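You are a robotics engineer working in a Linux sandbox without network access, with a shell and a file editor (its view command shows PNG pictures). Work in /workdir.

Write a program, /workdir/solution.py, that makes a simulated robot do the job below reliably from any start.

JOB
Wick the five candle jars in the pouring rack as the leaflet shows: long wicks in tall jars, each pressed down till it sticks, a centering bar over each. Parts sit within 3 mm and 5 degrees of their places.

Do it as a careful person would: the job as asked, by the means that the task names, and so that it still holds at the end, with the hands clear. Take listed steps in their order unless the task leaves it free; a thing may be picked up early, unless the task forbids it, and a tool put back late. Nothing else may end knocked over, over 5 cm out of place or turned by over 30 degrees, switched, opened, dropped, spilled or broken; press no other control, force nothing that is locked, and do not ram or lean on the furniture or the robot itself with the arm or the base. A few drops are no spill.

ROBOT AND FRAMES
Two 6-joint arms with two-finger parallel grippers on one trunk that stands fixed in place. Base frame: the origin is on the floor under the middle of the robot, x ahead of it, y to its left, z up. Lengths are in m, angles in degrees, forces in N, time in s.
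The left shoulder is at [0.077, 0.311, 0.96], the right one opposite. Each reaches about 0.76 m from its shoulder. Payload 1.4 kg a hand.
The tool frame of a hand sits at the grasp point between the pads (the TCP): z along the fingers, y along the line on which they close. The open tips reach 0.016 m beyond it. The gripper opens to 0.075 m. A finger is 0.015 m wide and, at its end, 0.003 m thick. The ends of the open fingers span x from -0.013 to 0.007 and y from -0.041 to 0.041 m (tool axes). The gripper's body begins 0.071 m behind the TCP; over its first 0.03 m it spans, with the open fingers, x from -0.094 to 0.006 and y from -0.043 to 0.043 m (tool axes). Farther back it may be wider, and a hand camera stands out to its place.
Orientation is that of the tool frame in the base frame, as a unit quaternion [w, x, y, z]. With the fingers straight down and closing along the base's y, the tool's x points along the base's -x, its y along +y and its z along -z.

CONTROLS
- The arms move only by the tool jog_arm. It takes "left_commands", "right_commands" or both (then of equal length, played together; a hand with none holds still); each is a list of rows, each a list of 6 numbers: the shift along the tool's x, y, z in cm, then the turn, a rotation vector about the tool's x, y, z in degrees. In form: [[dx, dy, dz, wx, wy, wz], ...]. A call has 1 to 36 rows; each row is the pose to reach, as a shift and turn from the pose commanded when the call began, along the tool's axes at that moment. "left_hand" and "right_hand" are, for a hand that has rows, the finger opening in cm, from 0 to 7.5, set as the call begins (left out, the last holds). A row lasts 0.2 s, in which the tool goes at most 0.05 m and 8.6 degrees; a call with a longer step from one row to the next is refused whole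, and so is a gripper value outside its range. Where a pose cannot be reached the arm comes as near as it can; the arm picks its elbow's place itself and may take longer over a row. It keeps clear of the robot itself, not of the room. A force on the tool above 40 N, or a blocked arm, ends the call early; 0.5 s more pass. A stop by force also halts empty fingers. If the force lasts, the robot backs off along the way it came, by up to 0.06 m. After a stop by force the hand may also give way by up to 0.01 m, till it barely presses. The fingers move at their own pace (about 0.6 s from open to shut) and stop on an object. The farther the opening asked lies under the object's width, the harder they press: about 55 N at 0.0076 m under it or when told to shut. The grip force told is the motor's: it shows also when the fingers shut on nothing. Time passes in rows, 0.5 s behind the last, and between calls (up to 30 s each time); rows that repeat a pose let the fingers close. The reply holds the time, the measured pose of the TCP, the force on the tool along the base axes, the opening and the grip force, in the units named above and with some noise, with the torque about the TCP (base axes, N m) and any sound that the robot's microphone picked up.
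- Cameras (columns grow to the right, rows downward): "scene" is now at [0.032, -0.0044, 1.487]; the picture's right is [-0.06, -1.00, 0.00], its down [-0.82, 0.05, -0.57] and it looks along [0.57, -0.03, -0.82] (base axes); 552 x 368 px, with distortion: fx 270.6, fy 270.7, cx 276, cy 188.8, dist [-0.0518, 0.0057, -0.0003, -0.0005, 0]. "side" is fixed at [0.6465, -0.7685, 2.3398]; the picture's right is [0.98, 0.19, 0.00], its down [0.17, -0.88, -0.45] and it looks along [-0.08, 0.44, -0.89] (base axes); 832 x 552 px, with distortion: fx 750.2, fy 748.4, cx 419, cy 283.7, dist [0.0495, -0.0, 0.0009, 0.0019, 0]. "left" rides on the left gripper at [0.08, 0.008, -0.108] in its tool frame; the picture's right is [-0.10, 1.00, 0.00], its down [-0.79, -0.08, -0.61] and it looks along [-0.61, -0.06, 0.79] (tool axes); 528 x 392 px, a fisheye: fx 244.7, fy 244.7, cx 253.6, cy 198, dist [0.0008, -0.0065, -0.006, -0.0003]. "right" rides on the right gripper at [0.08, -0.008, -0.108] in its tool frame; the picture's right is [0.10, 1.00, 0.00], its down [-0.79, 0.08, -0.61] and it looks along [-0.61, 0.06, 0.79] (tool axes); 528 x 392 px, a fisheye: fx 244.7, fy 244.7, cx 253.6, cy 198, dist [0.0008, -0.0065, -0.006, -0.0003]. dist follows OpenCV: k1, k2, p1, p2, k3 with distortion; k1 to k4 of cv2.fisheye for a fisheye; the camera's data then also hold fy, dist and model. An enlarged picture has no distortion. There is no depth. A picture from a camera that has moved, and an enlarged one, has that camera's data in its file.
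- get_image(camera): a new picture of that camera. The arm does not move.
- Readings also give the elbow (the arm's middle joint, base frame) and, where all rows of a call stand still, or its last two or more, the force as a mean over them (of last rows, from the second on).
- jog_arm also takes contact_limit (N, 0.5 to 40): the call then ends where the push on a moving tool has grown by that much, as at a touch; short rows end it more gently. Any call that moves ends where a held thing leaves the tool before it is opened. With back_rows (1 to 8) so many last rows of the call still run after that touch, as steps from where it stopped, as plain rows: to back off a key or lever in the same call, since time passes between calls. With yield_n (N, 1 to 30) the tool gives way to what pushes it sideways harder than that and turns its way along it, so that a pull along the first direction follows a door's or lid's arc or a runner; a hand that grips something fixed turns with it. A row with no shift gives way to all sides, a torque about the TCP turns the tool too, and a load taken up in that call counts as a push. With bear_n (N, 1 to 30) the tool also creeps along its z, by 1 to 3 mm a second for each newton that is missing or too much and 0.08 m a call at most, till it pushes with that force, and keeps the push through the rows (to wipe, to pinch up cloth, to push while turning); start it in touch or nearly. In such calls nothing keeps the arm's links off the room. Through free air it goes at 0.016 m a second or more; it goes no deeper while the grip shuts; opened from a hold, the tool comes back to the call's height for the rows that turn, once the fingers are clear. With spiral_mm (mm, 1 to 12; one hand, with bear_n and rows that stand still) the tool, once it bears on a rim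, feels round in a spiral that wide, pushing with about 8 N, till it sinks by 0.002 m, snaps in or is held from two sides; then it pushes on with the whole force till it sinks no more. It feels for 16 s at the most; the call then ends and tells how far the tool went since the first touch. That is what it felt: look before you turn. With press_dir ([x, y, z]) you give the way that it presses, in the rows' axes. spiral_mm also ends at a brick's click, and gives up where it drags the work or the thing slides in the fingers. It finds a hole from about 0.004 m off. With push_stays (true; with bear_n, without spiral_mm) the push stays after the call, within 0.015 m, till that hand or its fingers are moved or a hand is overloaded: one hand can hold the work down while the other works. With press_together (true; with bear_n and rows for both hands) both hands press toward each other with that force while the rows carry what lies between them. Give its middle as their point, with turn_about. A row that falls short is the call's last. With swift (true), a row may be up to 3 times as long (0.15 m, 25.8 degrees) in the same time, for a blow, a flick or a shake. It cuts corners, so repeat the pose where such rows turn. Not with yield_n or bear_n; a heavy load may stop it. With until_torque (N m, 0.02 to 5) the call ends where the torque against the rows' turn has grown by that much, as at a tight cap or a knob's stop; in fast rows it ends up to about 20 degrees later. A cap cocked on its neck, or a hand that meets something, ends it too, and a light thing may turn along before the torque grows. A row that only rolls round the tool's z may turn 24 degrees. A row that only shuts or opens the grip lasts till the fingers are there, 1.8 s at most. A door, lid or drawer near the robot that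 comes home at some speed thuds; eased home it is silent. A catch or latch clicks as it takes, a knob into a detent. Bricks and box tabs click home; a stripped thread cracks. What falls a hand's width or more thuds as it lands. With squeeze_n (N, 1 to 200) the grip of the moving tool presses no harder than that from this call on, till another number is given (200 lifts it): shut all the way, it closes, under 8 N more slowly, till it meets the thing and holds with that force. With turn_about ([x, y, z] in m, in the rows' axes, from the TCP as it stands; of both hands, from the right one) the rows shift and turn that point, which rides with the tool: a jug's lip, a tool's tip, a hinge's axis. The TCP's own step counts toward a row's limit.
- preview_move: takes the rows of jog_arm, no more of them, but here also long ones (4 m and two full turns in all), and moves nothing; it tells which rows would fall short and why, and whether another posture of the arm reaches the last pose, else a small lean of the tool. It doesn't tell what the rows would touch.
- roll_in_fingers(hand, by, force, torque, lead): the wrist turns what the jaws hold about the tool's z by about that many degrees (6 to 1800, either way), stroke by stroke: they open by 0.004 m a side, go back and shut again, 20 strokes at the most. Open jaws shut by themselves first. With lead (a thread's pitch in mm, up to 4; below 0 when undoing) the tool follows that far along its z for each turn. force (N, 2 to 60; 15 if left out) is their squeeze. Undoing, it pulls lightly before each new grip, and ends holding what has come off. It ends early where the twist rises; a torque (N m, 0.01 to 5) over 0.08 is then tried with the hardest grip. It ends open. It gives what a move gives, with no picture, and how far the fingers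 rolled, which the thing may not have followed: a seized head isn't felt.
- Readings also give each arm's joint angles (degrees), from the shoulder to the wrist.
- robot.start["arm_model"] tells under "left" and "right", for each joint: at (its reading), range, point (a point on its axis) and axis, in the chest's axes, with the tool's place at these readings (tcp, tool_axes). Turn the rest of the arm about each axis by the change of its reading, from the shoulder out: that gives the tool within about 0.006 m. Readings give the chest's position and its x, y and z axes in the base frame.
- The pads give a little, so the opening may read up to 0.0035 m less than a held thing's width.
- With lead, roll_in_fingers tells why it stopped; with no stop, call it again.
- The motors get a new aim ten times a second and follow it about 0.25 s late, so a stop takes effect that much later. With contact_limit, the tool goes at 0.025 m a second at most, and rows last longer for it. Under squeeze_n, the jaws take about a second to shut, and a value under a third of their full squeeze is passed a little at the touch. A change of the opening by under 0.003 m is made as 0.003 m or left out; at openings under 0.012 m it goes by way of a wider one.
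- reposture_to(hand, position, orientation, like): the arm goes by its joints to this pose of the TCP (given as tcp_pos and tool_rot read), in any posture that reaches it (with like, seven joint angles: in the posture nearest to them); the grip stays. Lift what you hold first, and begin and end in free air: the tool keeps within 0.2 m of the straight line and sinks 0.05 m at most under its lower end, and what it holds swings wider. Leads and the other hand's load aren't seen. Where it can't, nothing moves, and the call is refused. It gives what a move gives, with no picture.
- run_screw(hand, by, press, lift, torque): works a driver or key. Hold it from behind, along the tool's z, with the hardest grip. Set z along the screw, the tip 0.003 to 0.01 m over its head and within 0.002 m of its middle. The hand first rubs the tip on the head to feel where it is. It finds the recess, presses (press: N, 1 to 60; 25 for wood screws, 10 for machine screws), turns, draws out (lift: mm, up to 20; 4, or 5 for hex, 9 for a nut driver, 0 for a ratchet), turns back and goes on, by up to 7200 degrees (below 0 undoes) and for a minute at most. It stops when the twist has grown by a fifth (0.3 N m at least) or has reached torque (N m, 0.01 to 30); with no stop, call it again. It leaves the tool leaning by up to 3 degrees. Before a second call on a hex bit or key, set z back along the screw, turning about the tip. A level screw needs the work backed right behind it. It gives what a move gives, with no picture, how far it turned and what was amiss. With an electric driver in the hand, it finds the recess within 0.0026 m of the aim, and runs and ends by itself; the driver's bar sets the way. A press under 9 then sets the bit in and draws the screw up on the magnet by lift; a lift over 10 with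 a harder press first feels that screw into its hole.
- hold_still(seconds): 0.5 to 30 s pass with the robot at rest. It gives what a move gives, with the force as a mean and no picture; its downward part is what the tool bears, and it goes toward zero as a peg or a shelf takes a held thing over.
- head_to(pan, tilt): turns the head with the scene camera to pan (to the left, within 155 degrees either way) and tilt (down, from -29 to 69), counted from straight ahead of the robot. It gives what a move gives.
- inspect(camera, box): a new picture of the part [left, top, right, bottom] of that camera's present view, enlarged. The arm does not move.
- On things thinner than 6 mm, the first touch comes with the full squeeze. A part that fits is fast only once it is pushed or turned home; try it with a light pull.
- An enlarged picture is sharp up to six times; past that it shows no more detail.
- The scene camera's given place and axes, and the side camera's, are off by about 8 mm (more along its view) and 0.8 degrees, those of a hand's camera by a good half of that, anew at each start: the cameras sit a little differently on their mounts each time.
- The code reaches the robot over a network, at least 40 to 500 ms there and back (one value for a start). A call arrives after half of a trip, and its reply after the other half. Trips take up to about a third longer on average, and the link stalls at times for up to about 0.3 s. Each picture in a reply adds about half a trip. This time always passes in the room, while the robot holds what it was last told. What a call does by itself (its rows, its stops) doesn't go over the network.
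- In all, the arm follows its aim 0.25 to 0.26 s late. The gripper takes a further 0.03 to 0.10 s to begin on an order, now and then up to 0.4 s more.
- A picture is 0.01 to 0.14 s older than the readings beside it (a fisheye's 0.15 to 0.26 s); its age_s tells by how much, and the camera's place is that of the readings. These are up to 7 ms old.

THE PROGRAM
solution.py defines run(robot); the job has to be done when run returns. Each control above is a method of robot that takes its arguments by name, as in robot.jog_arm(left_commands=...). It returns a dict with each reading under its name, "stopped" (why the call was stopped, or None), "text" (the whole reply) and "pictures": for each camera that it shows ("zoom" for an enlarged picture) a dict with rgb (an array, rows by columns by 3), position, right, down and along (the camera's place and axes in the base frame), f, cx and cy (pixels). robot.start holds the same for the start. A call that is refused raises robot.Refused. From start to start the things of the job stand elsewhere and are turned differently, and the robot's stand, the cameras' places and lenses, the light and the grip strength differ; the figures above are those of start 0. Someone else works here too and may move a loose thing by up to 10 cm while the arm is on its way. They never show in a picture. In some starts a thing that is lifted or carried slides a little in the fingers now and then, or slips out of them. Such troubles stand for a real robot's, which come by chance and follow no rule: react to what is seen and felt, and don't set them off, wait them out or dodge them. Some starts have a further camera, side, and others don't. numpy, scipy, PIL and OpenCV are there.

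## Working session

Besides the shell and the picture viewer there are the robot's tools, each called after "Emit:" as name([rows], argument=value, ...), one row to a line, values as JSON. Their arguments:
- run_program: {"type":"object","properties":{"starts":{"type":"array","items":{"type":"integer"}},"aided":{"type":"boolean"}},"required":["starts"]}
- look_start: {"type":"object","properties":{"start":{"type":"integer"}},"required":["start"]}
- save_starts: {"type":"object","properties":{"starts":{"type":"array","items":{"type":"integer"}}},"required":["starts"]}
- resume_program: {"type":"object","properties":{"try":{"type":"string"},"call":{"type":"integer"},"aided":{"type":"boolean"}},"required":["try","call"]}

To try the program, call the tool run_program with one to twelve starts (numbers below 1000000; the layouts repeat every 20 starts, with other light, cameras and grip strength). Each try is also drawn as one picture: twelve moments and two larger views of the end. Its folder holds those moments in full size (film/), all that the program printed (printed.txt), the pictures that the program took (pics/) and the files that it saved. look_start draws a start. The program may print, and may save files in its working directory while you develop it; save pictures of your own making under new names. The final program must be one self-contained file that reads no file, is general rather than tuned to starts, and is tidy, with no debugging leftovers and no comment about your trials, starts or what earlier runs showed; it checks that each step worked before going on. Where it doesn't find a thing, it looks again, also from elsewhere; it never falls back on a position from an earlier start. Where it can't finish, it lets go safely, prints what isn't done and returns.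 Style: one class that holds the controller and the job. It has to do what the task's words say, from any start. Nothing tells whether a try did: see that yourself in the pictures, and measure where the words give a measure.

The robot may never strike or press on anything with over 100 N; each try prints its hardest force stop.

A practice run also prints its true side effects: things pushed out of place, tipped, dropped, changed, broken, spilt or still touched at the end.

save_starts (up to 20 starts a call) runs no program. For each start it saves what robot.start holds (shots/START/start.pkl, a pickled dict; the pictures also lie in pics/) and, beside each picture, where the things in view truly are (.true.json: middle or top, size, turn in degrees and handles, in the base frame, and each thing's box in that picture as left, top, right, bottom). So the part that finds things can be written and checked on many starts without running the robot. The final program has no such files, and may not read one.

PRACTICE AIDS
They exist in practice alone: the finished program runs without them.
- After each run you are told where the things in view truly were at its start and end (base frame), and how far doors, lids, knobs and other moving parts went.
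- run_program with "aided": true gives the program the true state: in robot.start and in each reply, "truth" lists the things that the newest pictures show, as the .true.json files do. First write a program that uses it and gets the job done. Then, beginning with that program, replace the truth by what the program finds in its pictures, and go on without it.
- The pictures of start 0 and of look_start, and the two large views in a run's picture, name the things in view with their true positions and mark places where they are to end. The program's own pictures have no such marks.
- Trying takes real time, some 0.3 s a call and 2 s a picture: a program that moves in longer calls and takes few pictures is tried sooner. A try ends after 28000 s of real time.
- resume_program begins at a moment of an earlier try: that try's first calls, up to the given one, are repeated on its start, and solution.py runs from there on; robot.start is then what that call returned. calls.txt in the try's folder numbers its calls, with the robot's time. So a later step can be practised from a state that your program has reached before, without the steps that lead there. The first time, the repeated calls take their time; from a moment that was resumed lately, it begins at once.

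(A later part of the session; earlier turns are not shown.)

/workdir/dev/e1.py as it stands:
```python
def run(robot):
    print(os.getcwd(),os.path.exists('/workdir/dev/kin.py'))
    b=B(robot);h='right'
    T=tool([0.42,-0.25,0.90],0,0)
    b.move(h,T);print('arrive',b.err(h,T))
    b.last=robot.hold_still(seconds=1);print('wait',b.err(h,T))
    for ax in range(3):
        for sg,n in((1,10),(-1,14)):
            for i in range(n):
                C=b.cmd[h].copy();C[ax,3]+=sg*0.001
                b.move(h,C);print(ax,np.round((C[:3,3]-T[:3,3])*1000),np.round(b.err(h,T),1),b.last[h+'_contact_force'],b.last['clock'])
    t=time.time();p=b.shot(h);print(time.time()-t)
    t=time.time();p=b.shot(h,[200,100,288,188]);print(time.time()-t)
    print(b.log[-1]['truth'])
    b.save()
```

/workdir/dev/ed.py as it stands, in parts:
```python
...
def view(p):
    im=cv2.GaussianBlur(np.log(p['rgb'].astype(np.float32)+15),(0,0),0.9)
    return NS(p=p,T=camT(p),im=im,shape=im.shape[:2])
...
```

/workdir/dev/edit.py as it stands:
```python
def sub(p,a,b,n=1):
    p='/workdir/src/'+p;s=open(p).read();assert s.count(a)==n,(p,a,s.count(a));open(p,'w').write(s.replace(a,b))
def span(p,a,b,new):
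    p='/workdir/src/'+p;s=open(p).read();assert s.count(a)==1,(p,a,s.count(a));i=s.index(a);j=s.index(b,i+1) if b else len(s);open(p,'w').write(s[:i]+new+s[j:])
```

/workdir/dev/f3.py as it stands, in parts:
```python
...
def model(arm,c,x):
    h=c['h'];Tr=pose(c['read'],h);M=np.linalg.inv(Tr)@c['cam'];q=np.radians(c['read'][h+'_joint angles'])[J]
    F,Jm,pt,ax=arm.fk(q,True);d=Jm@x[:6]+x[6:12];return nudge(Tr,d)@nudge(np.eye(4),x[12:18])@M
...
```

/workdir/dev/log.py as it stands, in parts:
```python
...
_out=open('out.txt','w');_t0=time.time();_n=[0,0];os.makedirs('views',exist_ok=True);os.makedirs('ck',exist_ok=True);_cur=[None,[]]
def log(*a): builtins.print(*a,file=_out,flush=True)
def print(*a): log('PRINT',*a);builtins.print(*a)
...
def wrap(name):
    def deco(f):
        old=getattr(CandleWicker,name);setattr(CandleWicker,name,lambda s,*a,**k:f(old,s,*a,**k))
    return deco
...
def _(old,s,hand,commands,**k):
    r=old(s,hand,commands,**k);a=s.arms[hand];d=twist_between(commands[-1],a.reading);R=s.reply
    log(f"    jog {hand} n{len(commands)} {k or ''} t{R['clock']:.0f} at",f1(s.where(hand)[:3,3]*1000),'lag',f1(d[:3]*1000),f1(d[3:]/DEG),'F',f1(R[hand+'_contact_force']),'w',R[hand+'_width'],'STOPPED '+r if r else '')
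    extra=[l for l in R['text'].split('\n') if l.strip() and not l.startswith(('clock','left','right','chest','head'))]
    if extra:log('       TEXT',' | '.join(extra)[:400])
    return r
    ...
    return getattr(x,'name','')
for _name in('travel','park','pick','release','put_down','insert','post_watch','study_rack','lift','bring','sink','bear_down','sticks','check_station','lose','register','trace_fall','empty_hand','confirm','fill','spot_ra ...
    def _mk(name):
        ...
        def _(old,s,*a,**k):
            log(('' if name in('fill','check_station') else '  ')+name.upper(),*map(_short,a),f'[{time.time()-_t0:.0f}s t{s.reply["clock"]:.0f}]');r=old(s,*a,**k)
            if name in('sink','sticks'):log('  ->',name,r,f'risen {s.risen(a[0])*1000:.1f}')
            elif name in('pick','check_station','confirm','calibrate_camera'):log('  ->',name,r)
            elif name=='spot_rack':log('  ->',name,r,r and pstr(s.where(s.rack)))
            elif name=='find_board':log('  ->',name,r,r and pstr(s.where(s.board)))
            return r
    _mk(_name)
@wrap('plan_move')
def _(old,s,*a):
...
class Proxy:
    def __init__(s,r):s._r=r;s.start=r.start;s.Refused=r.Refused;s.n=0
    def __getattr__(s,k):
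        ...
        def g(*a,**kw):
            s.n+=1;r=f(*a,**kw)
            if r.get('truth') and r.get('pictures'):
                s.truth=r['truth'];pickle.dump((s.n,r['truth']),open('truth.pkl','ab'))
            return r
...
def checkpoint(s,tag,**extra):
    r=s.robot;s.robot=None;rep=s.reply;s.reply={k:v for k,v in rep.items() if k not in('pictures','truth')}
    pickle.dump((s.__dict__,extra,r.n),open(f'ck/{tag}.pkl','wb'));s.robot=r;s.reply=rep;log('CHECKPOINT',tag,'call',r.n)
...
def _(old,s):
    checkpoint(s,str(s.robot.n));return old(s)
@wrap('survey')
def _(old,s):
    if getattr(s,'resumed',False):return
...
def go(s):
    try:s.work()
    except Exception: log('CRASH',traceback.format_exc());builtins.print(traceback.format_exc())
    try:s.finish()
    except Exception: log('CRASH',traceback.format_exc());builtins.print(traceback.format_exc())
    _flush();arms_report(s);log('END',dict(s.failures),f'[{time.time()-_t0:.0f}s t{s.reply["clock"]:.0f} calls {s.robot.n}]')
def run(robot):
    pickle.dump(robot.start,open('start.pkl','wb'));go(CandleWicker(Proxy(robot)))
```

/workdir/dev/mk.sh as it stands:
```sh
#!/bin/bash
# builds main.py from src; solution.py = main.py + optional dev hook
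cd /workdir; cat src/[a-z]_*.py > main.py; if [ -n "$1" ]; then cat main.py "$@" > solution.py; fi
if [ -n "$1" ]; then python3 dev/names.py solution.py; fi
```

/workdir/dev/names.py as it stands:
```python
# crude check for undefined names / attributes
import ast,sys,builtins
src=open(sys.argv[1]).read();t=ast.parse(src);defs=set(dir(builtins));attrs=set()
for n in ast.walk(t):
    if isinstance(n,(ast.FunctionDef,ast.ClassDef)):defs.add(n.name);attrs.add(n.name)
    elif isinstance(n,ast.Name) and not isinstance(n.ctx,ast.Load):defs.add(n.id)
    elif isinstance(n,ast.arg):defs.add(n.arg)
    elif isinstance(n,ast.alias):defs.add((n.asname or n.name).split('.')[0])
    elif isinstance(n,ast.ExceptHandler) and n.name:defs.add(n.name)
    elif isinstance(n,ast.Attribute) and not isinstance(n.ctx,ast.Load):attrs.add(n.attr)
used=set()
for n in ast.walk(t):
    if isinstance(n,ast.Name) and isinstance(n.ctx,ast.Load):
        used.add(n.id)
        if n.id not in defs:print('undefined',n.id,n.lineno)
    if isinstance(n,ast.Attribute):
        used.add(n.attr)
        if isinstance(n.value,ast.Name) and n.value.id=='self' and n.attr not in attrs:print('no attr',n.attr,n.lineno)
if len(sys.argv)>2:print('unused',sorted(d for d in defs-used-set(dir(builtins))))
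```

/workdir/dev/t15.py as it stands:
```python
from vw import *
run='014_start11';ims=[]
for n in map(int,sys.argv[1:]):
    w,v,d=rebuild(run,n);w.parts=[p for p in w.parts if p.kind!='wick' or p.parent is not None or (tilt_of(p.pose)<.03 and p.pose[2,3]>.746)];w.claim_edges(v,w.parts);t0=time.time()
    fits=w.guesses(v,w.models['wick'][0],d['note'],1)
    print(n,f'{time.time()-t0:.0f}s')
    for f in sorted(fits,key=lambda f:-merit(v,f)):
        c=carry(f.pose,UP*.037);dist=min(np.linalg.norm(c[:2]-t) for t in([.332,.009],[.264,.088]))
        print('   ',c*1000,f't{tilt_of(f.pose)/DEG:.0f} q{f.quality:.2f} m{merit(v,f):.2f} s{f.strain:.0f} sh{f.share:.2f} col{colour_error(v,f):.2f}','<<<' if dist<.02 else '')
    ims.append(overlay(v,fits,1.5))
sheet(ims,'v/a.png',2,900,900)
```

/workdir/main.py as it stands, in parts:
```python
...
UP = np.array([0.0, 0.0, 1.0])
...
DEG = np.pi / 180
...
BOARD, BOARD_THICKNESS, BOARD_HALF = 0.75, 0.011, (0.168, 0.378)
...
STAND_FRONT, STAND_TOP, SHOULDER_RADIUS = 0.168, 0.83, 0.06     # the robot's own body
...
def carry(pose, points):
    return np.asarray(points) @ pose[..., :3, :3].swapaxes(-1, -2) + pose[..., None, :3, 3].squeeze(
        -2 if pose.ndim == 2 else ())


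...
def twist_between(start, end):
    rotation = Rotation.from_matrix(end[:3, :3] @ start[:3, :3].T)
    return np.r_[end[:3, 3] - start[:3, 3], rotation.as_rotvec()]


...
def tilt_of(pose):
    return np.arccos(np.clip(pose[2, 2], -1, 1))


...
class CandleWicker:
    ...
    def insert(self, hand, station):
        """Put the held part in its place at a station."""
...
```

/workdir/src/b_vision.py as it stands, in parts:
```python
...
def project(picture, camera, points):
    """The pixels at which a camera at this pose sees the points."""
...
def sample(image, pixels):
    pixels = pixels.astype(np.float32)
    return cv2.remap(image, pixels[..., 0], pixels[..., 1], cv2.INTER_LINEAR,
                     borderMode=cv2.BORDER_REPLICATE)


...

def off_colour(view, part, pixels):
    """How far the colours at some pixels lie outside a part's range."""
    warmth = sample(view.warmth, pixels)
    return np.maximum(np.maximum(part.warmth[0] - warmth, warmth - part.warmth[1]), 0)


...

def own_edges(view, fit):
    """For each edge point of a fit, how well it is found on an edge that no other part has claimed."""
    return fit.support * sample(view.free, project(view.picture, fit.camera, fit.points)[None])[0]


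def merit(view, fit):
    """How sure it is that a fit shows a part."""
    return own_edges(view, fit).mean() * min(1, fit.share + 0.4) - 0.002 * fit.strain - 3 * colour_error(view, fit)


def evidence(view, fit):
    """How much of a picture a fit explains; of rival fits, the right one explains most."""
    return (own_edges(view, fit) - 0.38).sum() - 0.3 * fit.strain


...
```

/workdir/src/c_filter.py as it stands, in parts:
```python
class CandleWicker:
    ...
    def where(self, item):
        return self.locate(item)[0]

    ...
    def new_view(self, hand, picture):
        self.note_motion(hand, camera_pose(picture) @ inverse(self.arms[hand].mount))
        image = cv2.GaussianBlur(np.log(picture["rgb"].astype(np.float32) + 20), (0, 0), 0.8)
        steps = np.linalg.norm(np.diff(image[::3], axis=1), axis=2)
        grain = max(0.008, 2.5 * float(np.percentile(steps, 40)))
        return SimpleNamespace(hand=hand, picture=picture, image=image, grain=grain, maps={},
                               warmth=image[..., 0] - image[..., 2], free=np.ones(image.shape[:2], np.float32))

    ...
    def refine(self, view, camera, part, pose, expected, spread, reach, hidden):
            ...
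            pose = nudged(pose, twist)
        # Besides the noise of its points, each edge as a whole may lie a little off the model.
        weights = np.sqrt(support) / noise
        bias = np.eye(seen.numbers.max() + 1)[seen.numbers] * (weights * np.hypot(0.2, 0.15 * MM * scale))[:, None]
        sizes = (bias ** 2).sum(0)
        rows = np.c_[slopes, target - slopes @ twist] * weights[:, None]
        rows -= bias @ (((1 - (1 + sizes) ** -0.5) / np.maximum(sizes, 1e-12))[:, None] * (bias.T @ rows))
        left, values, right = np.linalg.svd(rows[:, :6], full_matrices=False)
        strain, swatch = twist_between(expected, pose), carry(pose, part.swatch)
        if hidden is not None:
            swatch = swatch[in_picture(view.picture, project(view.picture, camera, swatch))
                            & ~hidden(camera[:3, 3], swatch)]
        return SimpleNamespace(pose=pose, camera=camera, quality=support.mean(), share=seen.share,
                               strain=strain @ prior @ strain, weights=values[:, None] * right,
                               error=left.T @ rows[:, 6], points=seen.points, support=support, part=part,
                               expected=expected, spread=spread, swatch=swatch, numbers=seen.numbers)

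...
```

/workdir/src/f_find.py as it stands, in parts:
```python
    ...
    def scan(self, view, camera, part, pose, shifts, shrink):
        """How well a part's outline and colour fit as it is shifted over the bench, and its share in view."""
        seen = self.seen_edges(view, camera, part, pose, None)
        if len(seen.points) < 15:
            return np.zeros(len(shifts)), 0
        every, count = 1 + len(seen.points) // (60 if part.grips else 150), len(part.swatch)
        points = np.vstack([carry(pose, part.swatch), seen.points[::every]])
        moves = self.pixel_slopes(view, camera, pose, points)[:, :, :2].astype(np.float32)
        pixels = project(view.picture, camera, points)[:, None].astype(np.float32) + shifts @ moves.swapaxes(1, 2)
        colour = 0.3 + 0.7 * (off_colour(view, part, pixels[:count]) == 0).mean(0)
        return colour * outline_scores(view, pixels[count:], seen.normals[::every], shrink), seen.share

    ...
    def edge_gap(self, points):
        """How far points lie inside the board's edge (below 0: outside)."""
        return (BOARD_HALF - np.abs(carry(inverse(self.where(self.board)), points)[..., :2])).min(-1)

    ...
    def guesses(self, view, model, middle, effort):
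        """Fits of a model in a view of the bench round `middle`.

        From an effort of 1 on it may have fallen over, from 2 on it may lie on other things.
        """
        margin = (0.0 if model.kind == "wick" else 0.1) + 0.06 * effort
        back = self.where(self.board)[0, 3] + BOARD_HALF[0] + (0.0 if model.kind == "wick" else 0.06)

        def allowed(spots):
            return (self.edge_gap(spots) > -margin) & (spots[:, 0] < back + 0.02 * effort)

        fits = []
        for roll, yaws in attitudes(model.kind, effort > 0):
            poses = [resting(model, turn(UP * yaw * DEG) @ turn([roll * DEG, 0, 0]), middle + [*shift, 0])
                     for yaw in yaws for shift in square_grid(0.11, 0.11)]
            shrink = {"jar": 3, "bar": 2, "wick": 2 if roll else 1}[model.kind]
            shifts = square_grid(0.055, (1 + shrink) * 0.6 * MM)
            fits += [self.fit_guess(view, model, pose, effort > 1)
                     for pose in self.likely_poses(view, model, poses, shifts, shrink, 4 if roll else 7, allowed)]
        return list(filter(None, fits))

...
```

View /workdir/v/a.png

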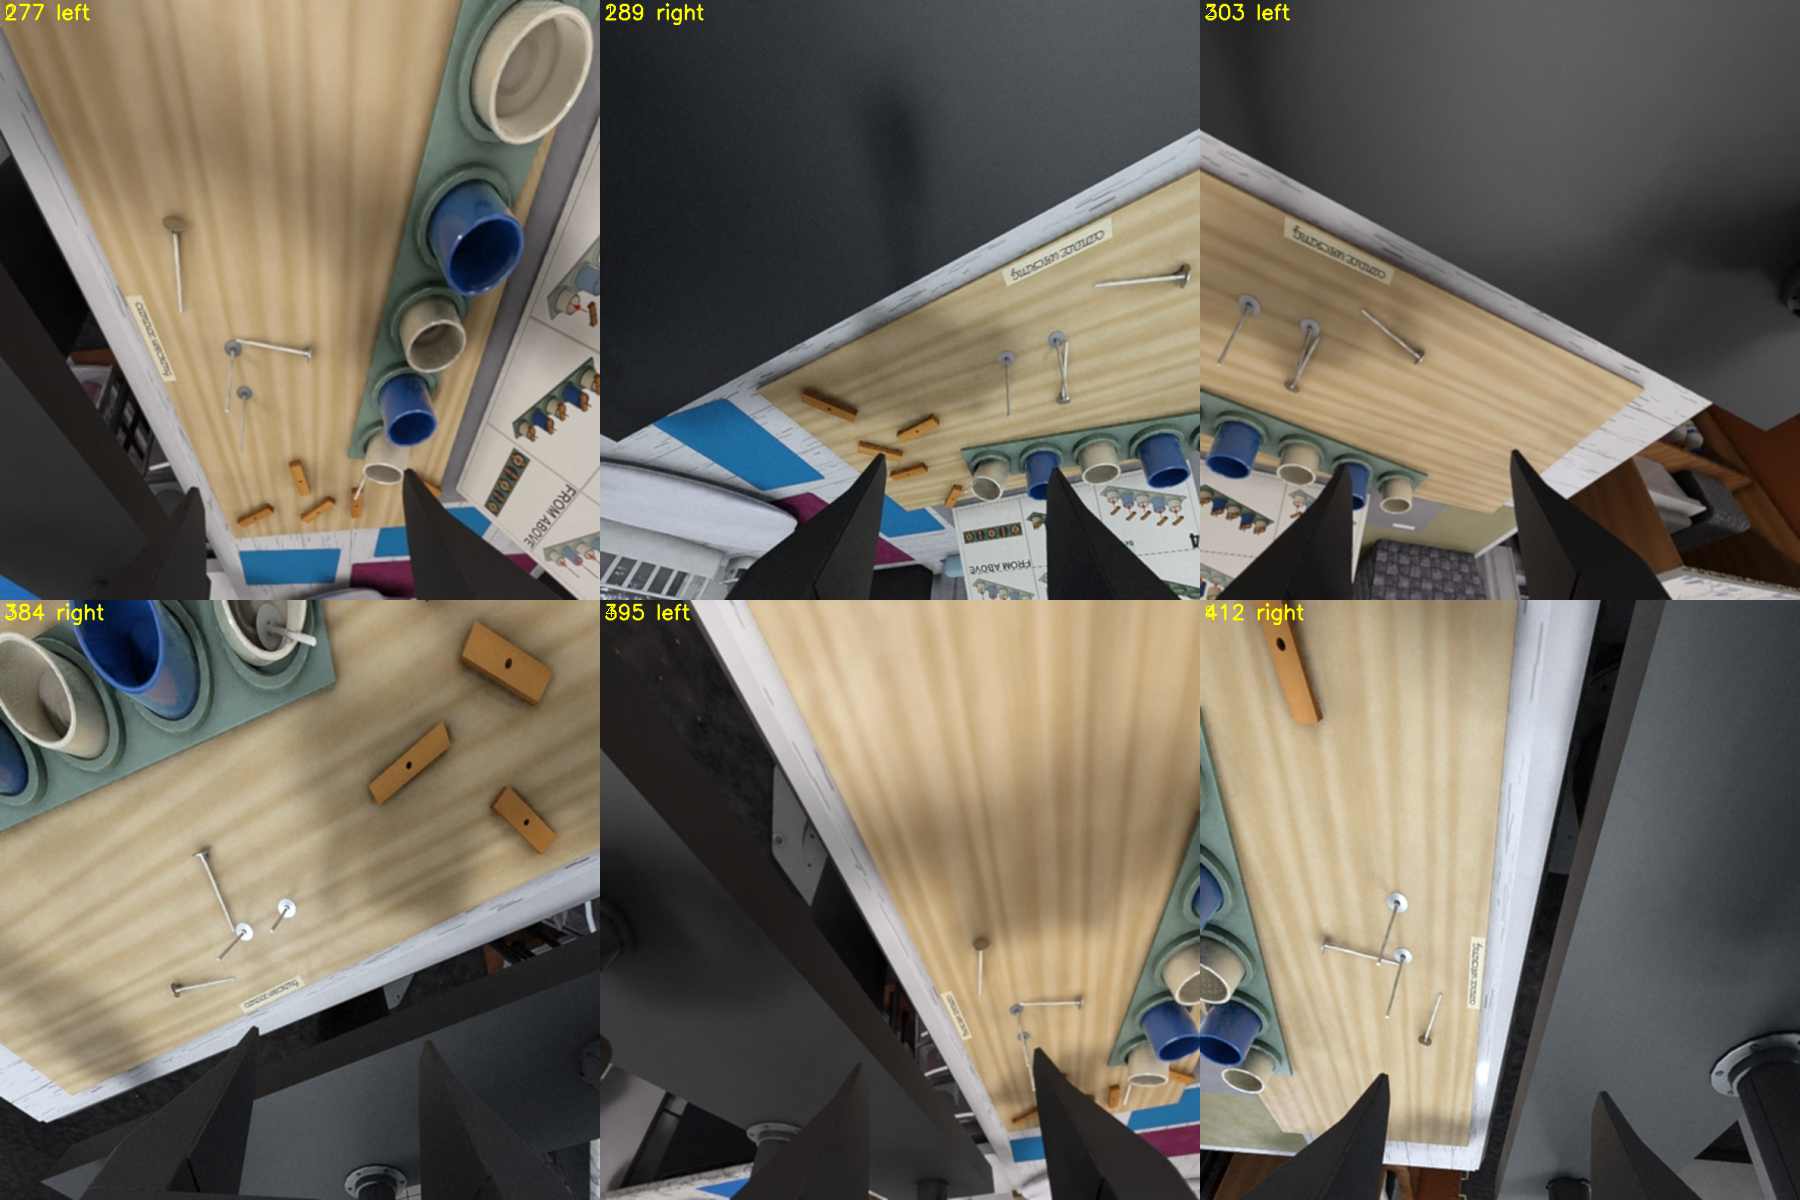

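```bash
cd /workdir && export OMP_NUM_THREADS=1 && cat > /tmp/e.py <<'EOF'
import sys;sys.path.insert(0,'/workdir/dev')
from edit import *
span('b_vision.py','def off_colour(','def own_edges(','''def is_fallen_wick(part, pose):
    """Such a wick's tab mirrors the board; it is known by the bright line of its cord."""
    return part.kind == "wick" and tilt_of(pose) > 60 * DEG


def swatch_of(part, pose):
    """The world points at which a part's colour is judged."""
    if is_fallen_wick(part, pose):
        return carry(pose, np.outer(np.linspace(0.015, part.height - 0.005, 8), UP))
    return carry(pose, part.swatch)


def off_colour(view, part, pose, pixels):
    """How far the colours at some pixels lie outside a part's range."""
    if is_fallen_wick(part, pose):
        return np.maximum(0.08 - sample(view.ridges, pixels), 0)
    warmth = sample(view.warmth, pixels)
    return np.maximum(np.maximum(part.warmth[0] - warmth, warmth - part.warmth[1]), 0)


def colour_error(view, fit):
    if len(fit.swatch) < 3:
        return 0.0
    return np.median(off_colour(view, fit.part, fit.pose, project(view.picture, fit.camera, fit.swatch)[None]))


''')
span('b_vision.py','def merit(','def evidence(','''def merit(view, fit):
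    """How sure it is that a fit shows a part. Of a wick, both the tab and the cord have to show."""
    found = own_edges(view, fit)
    groups = [found[fit.numbers < 2], found[fit.numbers >= 2]] if fit.part.kind == "wick" else []
    least = min([found.mean()] + [0.1 + group.sum() / max(len(group), 15) for group in groups])
    return least * min(1, fit.share + 0.4) - 0.002 * fit.strain - 3 * colour_error(view, fit)


''')
sub('c_filter.py','''        return SimpleNamespace(hand=hand, picture=picture, image=image, grain=grain, maps={},
''','''        cord = np.ones((int(picture["f"] / 70) * 2 + 3,) * 2)
        ridges = cv2.dilate(cv2.morphologyEx(image[..., 2], cv2.MORPH_TOPHAT, cord), np.ones((3, 3)))
        return SimpleNamespace(hand=hand, picture=picture, image=image, grain=grain, maps={}, ridges=ridges,
''')
sub('c_filter.py','twist_between(expected, pose), carry(pose, part.swatch)','twist_between(expected, pose), swatch_of(part, pose)')
sub('f_find.py','''        every, count = 1 + len(seen.points) // (60 if part.grips else 150), len(part.swatch)
        points = np.vstack([carry(pose, part.swatch), seen.points[::every]])
''','''        every, swatch = 1 + len(seen.points) // (60 if part.grips else 150), swatch_of(part, pose)
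        points, count = np.vstack([swatch, seen.points[::every]]), len(swatch)
''')
sub('f_find.py','off_colour(view, part, pixels[:count])','off_colour(view, part, pose, pixels[:count])')
sub('f_find.py','''        margin = (0.0 if model.kind == "wick" else 0.1) + 0.06 * effort
        back = self.where(self.board)[0, 3] + BOARD_HALF[0] + (0.0 if model.kind == "wick" else 0.06)

        def allowed(spots):
            return (self.edge_gap(spots) > -margin) & (spots[:, 0] < back + 0.02 * effort)
''','''        thin = model.kind == "wick"
        margin = 0.04 * effort if thin else 0.1 + 0.06 * effort
        back = self.where(self.board)[0, 3] + BOARD_HALF[0] + 0.06 * (not thin) + 0.02 * effort
        front = STAND_FRONT + (0.03 if thin else 0.015)

        def allowed(spots):
            return (self.edge_gap(spots) > -margin) & (spots[:, 0] > front) & (spots[:, 0] < back)
''')
EOF
python3 /tmp/e.py && bash dev/mk.sh && python3 dev/t15.py 277 289 303 384 395 412
```

```text
277 7s
    [263.27  87.13 755.45] t95 q0.69 m0.69 s4 sh1.00 col0.00 <<<
    [215.78  33.66 761.18] t88 q0.55 m0.49 s3 sh1.00 col0.00 
    [339.58   4.87 753.2 ] t97 q0.56 m0.46 s7 sh1.00 col0.00 <<<
    [455.71  93.55 786.31] t0 q0.47 m0.28 s9 sh0.78 col0.00 
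    [ 337.42 -100.89  754.35] t96 q0.22 m0.22 s1 sh1.00 col0.00 
    [366.77  -5.26 787.29] t0 q0.32 m0.11 s1 sh1.00 col0.07 
    [479.64 -28.19 787.09] t1 q0.48 m0.08 s2 sh0.45 col0.00 
    [472.19 169.87 786.92] t0 q0.33 m0.07 s16 sh0.66 col0.00 
    [498.09  31.1  786.37] t0 q0.44 m0.05 s5 sh0.25 col0.00 
    [435.13 -41.01 786.71] t3 q0.54 m0.01 s20 sh0.65 col0.00 
289 6s
    [202.44 -12.09 783.06] t18 q0.57 m0.55 s10 sh0.88 col0.00 
    [206.21  14.54 746.56] t98 q0.63 m0.24 s1 sh0.77 col0.08 
    [205.44  32.16 748.01] t100 q0.56 m0.24 s4 sh0.75 col0.08 
    [ 393.54 -241.57  754.2 ] t96 q0.36 m0.21 s6 sh1.00 col0.00 
    [205.19 -10.24 749.24] t96 q0.60 m0.15 s1 sh0.81 col0.08 
303 6s
    [263.28  85.02 754.34] t97 q0.74 m0.73 s1 sh1.00 col0.00 <<<
    [204.67  14.56 748.38] t101 q0.60 m0.27 s2 sh0.60 col0.07 
    [189.09 211.13 745.03] t106 q0.40 m0.25 s8 sh1.00 col0.00 
    [204.16  31.39 751.07] t97 q0.69 m0.05 s1 sh0.40 col0.08 
    [293.71   8.35 785.14] t1 q0.74 m-0.03 s14 sh0.45 col0.00 
384 6s
    [331.75  10.43 756.75] t94 q0.72 m0.63 s25 sh1.00 col0.00 <<<
    [221.7   26.2  753.65] t99 q0.65 m0.53 s1 sh0.93 col0.00 
    [362.77  -1.45 786.16] t1 q0.32 m0.31 s5 sh1.00 col0.00 
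    [331.51  11.24 754.7 ] t97 q0.67 m0.24 s20 sh0.98 col0.00 <<<
    [259.62  81.12 754.62] t96 q0.45 m0.19 s1 sh1.00 col0.00 <<<
    [367.73  23.17 787.23] t0 q0.16 m0.15 s3 sh1.00 col0.00 
    [305.86  67.45 786.99] t0 q0.12 m0.11 s2 sh1.00 col0.00 
    [ 417.63 -161.27  787.03] t3 q0.49 m0.09 s35 sh1.00 col0.03 
    [192.53  67.43 786.06] t6 q0.38 m0.02 s7 sh0.27 col0.00 
395 5s
    [263.15  86.36 754.8 ] t96 q0.79 m0.77 s7 sh1.00 col0.00 <<<
    [222.42  62.65 790.34] t13 q0.57 m0.54 s6 sh1.00 col0.00 
    [227.98   9.24 782.84] t16 q0.49 m0.46 s12 sh0.88 col0.00 
    [214.16  25.44 762.65] t94 q0.55 m0.40 s5 sh1.00 col0.00 
    [247.97 -29.02 754.38] t96 q0.29 m0.28 s0 sh1.00 col0.00 
    [215.32 -21.96 787.37] t13 q0.39 m0.24 s6 sh1.00 col0.00 
    [362.58  -4.02 787.41] t0 q0.34 m0.24 s1 sh1.00 col0.02 
    [187.32  89.96 786.27] t8 q0.32 m0.20 s7 sh1.00 col0.00 
    [262.25 101.17 787.43] t1 q0.44 m0.10 s4 sh1.00 col0.11 <<<
    [417.19  40.65 754.83] t96 q0.26 m0.08 s4 sh1.00 col0.04 
    [324.09  -0.   787.48] t1 q0.32 m-0.07 s5 sh1.00 col0.13 <<<
412 7s
    [264.47  88.58 753.02] t97 q0.78 m0.77 s5 sh1.00 col0.00 <<<
    [333.41  10.29 755.37] t96 q0.70 m0.54 s7 sh0.96 col0.00 <<<
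    [207.93  42.65 747.19] t97 q0.52 m0.46 s2 sh0.76 col0.00 
    [207.55  17.76 756.02] t91 q0.60 m0.26 s3 sh0.93 col0.02 
    [205.14  82.97 780.34] t4 q0.43 m0.18 s2 sh0.76 col0.00 
    [207.93 -64.95 776.17] t14 q0.56 m0.16 s8 sh0.68 col0.00 
    [207.56 -35.36 781.71] t14 q0.49 m0.15 s5 sh0.86 col0.00 
    [ 205.5  -133.74  781.09] t1 q0.55 m0.13 s1 sh0.77 col0.00 
    [207.48 -24.98 778.32] t7 q0.60 m0.10 s4 sh0.71 col0.00 
    [207.82  39.2  774.04] t2 q0.57 m0.08 s17 sh0.67 col0.00 
    [221.43   2.16 781.44] t2 q0.78 m0.07 s15 sh0.58 col0.00 
```

```bash
cd /workdir && export OMP_NUM_THREADS=1 && (timeout 560 python3 dev/t13.py 0 012_start0 012_start10 012_start16 > /tmp/a.txt 2>&1 & timeout 560 python3 dev/t13.py 0 012_start17 012_start4 012_start7 013_start12 > /tmp/b.txt 2>&1; wait; cat /tmp/a.txt /tmp/b.txt)
```

```text
== 012_start0 76s
lw 81 70 | lw 83 | sw 75 | sw 75 | sw 78 77 | cb 66 | cb 67 80 | cb 78 75 | cb 63 | cb 68 | tjT17 65 | tjT23 57 62 | sj 68 59 | sj 75 77 68 74 | sj 82
false 20:short jar/t1/0.40/d31 20:bar/t15/0.45/d26 30:short jar/t45/0.67/d58 30:bar/t6/0.48/d30 64:short jar/t16/0.46/d277 64:tall wick/t8/0.43/d217
== 012_start10 0s
lw  | lw  | sw  | sw  | sw  | cb  | cb  | cb  | cb  | cb  | tjT16  | tj  | sj  | sjT22  | sj 
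false 
== 012_start16 55s
lw 70 74 | lw 72 | sw 74 | sw 75 | sw 65 78 | cb 72 73 | cb 74 | cb 74 | cb 69 76 73 74 | cb 70 76 | tj 53 | tj 51 48 | sjT22 85 | sj 67 71 | sj 65
false 33:short jar/t26/0.44/d73 42:tall jar/t33/0.59/d104 42:tall jar/t33/0.53/d105 42:short wick/t11/0.48/d82 42:tall wick/t11/0.45/d85 42:bar/t1/0.45/d33 42:bar/t0/0.42/d51 54:short jar/t5/0.58/d56 54:short jar/t32/0.57/d47 54:short wick/t2/0.64/d100 54:tall wick/t3/0.65/d104 54:tall wick/t0/0.40/d71 54:bar/t1/0.42/d45 69:short wick/t1/0.52/d103 69:tall wick/t1/0.55/d104 79:short wick/t2/0.49/d15 86:short wick/t1/0.41/d31 93:short jar/t1/0.42/d25
== 012_start17 70s
lw 72 52 | lw 82 | sw 66 | sw 57 | sw 74 54 | cb 79 79 | cb 76 81 | cb 79 | cb 80 78 75 77 | cb 61 | tj 50 | tj 66 54 | sj 70 | sj 77 77 67 75 | sj 65 59
false 20:short jar/t0/0.53/d35 20:short jar/t1/0.42/d37 20:bar/t1/0.46/d27 33:bar/t179/0.43/d26 39:bar/t1/0.53/d26 50:short jar/t5/0.44/d141 50:short jar/t11/0.42/d115 50:short jar/t2/0.43/d190 50:short jar/t2/0.41/d161 50:short jar/t1/0.45/d300 72:tall wick/t5/0.40/d30 81:tall jar/t8/0.42/d30
== 012_start4 68s
lw 73 74 | lw 76 | sw 37 | sw 71 | sw 69 73 | cb 69 70 | cb 75 65 72 77 | cb 79 83 | cb 74 72 | cbT15 49 57 | tjT26 56 | tj 65 | sjT17 83 | sj 76 81 | sj 54
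false 33:short jar/t10/0.44/d61 33:short jar/t5/0.47/d39 33:short jar/t5/0.45/d34 33:short jar/t33/0.46/d62 33:short jar/t17/0.41/d33 33:short jar/t45/0.42/d135 33:bar/t1/0.46/d33 41:short wick/t6/0.51/d123 41:short wick/t8/0.45/d60 41:tall wick/t10/0.57/d126 41:bar/t0/0.47/d27 62:tall wick/t5/0.55/d192 68:short jar/t1/0.48/d28 68:short jar/t1/0.46/d28
== 012_start7 70s
lw 78 73 | lw 74 | sw 73 | sw 74 | sw 77 75 | cb 73 80 | cb 65 63 | cb 63 65 | cb 63 69 | cbT180 69 | tjT19 69 68 | tj 50 46 | sj 74 | sj 78 79 76 75 | sj 75
false 20:short jar/t1/0.40/d28 39:tall jar/t34/0.46/d148 39:tall jar/t34/0.42/d146 39:tall jar/t34/0.47/d147 39:short wick/t11/0.43/d190 39:short wick/t18/0.43/d54 39:tall wick/t12/0.42/d44 49:short wick/t3/0.55/d207 49:short wick/t7/0.46/d260 49:tall wick/t6/0.49/d260 64:short jar/t1/0.44/d279 64:short wick/t3/0.41/d191 64:short wick/t9/0.41/d259 64:tall wick/t4/0.41/d199 64:tall wick/t11/0.61/d274 76:short jar/t14/0.53/d25 86:short wick/t1/0.43/d27 86:bar/t1/0.42/d26 86:bar/t8/0.46/d30
== 013_start12 0s
lw  | lw  | sw  | sw  | sw  | cb  | cb  | cb  | cb  | cb  | tjT2  | tj  | sjT14  | sjT25  | sj 
false 
```

```bash
cd /workdir && export OMP_NUM_THREADS=1 && grep -h TEXT runs/014_start0/out.txt | sed 's/[0-9.]\+/#/g' | sort | uniq -c | sort -rn | head -8 | cut -c1-330; python3 - <<'EOF'
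p='/workdir/dev/log.py';s=open(p).read()
s=s.replace("""not l.startswith(('clock','left','right','chest','head'))]""","""not l.startswith(('clock','left','right','chest','head pan')) and 'stops so far' not in l]""")
s=s.replace("'bear_down','sticks',","'bear_down','press_home','seat_part','sticks',")
s=s.replace("""if name in('sink','sticks'):""","""if name in('sink','sticks','seat_part','press_home'):""")
s=s.replace("""@wrap('plan_move')""","""@wrap('note_slide')
def _(old,s,task,*a):
    r=old(s,task,*a)
    if r>0:log(f'    slid {r*1000:.1f}')
    return r
@wrap('plan_move')""")
s=s.replace("""s.Refused=r.Refused;s.n=0""","""s.Refused=r.Refused;s.n=0;s.spent=Counter()""")
s=s.replace("""s.n+=1;r=f(*a,**kw)""","""s.n+=1;t=time.time();r=f(*a,**kw);s.spent[k]+=time.time()-t""")
s=s.replace("""calls {s.robot.n}]')
def run""","""calls {s.robot.n}]',{k:round(v) for k,v in s.robot.spent.items()},'cpu',round(time.process_time()))
def run""")
s=s.replace("""    checkpoint(s,str(s.robot.n));return old(s)""","""    checkpoint(s,str(s.robot.n))
    if sum(s.failures.values())>DEV_FAILS or time.time()-_t0>DEV_TIME:raise KeyError('dev cap')
    return old(s)""")
s=s.replace("def log(*a):","DEV_FAILS,DEV_TIME=12,9000\ndef log(*a):")
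open(p,'w').write(s)
EOF
grep -n "TEXT" dev/log.py | cut -c1-200; grep -n "stops so far" runs/014_start11/out.txt | head -2 | cut -c1-300
```

```text
    340        TEXT stops so far: #
      5        TEXT heard: snap
      1        TEXT stops so far: # | stopped in row # (left hand): the arm was blocked; the commanded pose is now the measured one
47:    if extra:log('       TEXT',' | '.join(extra)[:400])
4373:       TEXT stops so far: 1, the hardest at 44 N | stopped in row 17 (right hand): the force on the tool passed its limit at 44 N (the readings are from after the stop) (hand on the other arm); the commanded pose is now the measured one
4385:       TEXT stops so far: 1, the hardest at 44 N
```

```bash
cd /workdir && bash dev/mk.sh dev/log.py
```

```text
(no output)
```

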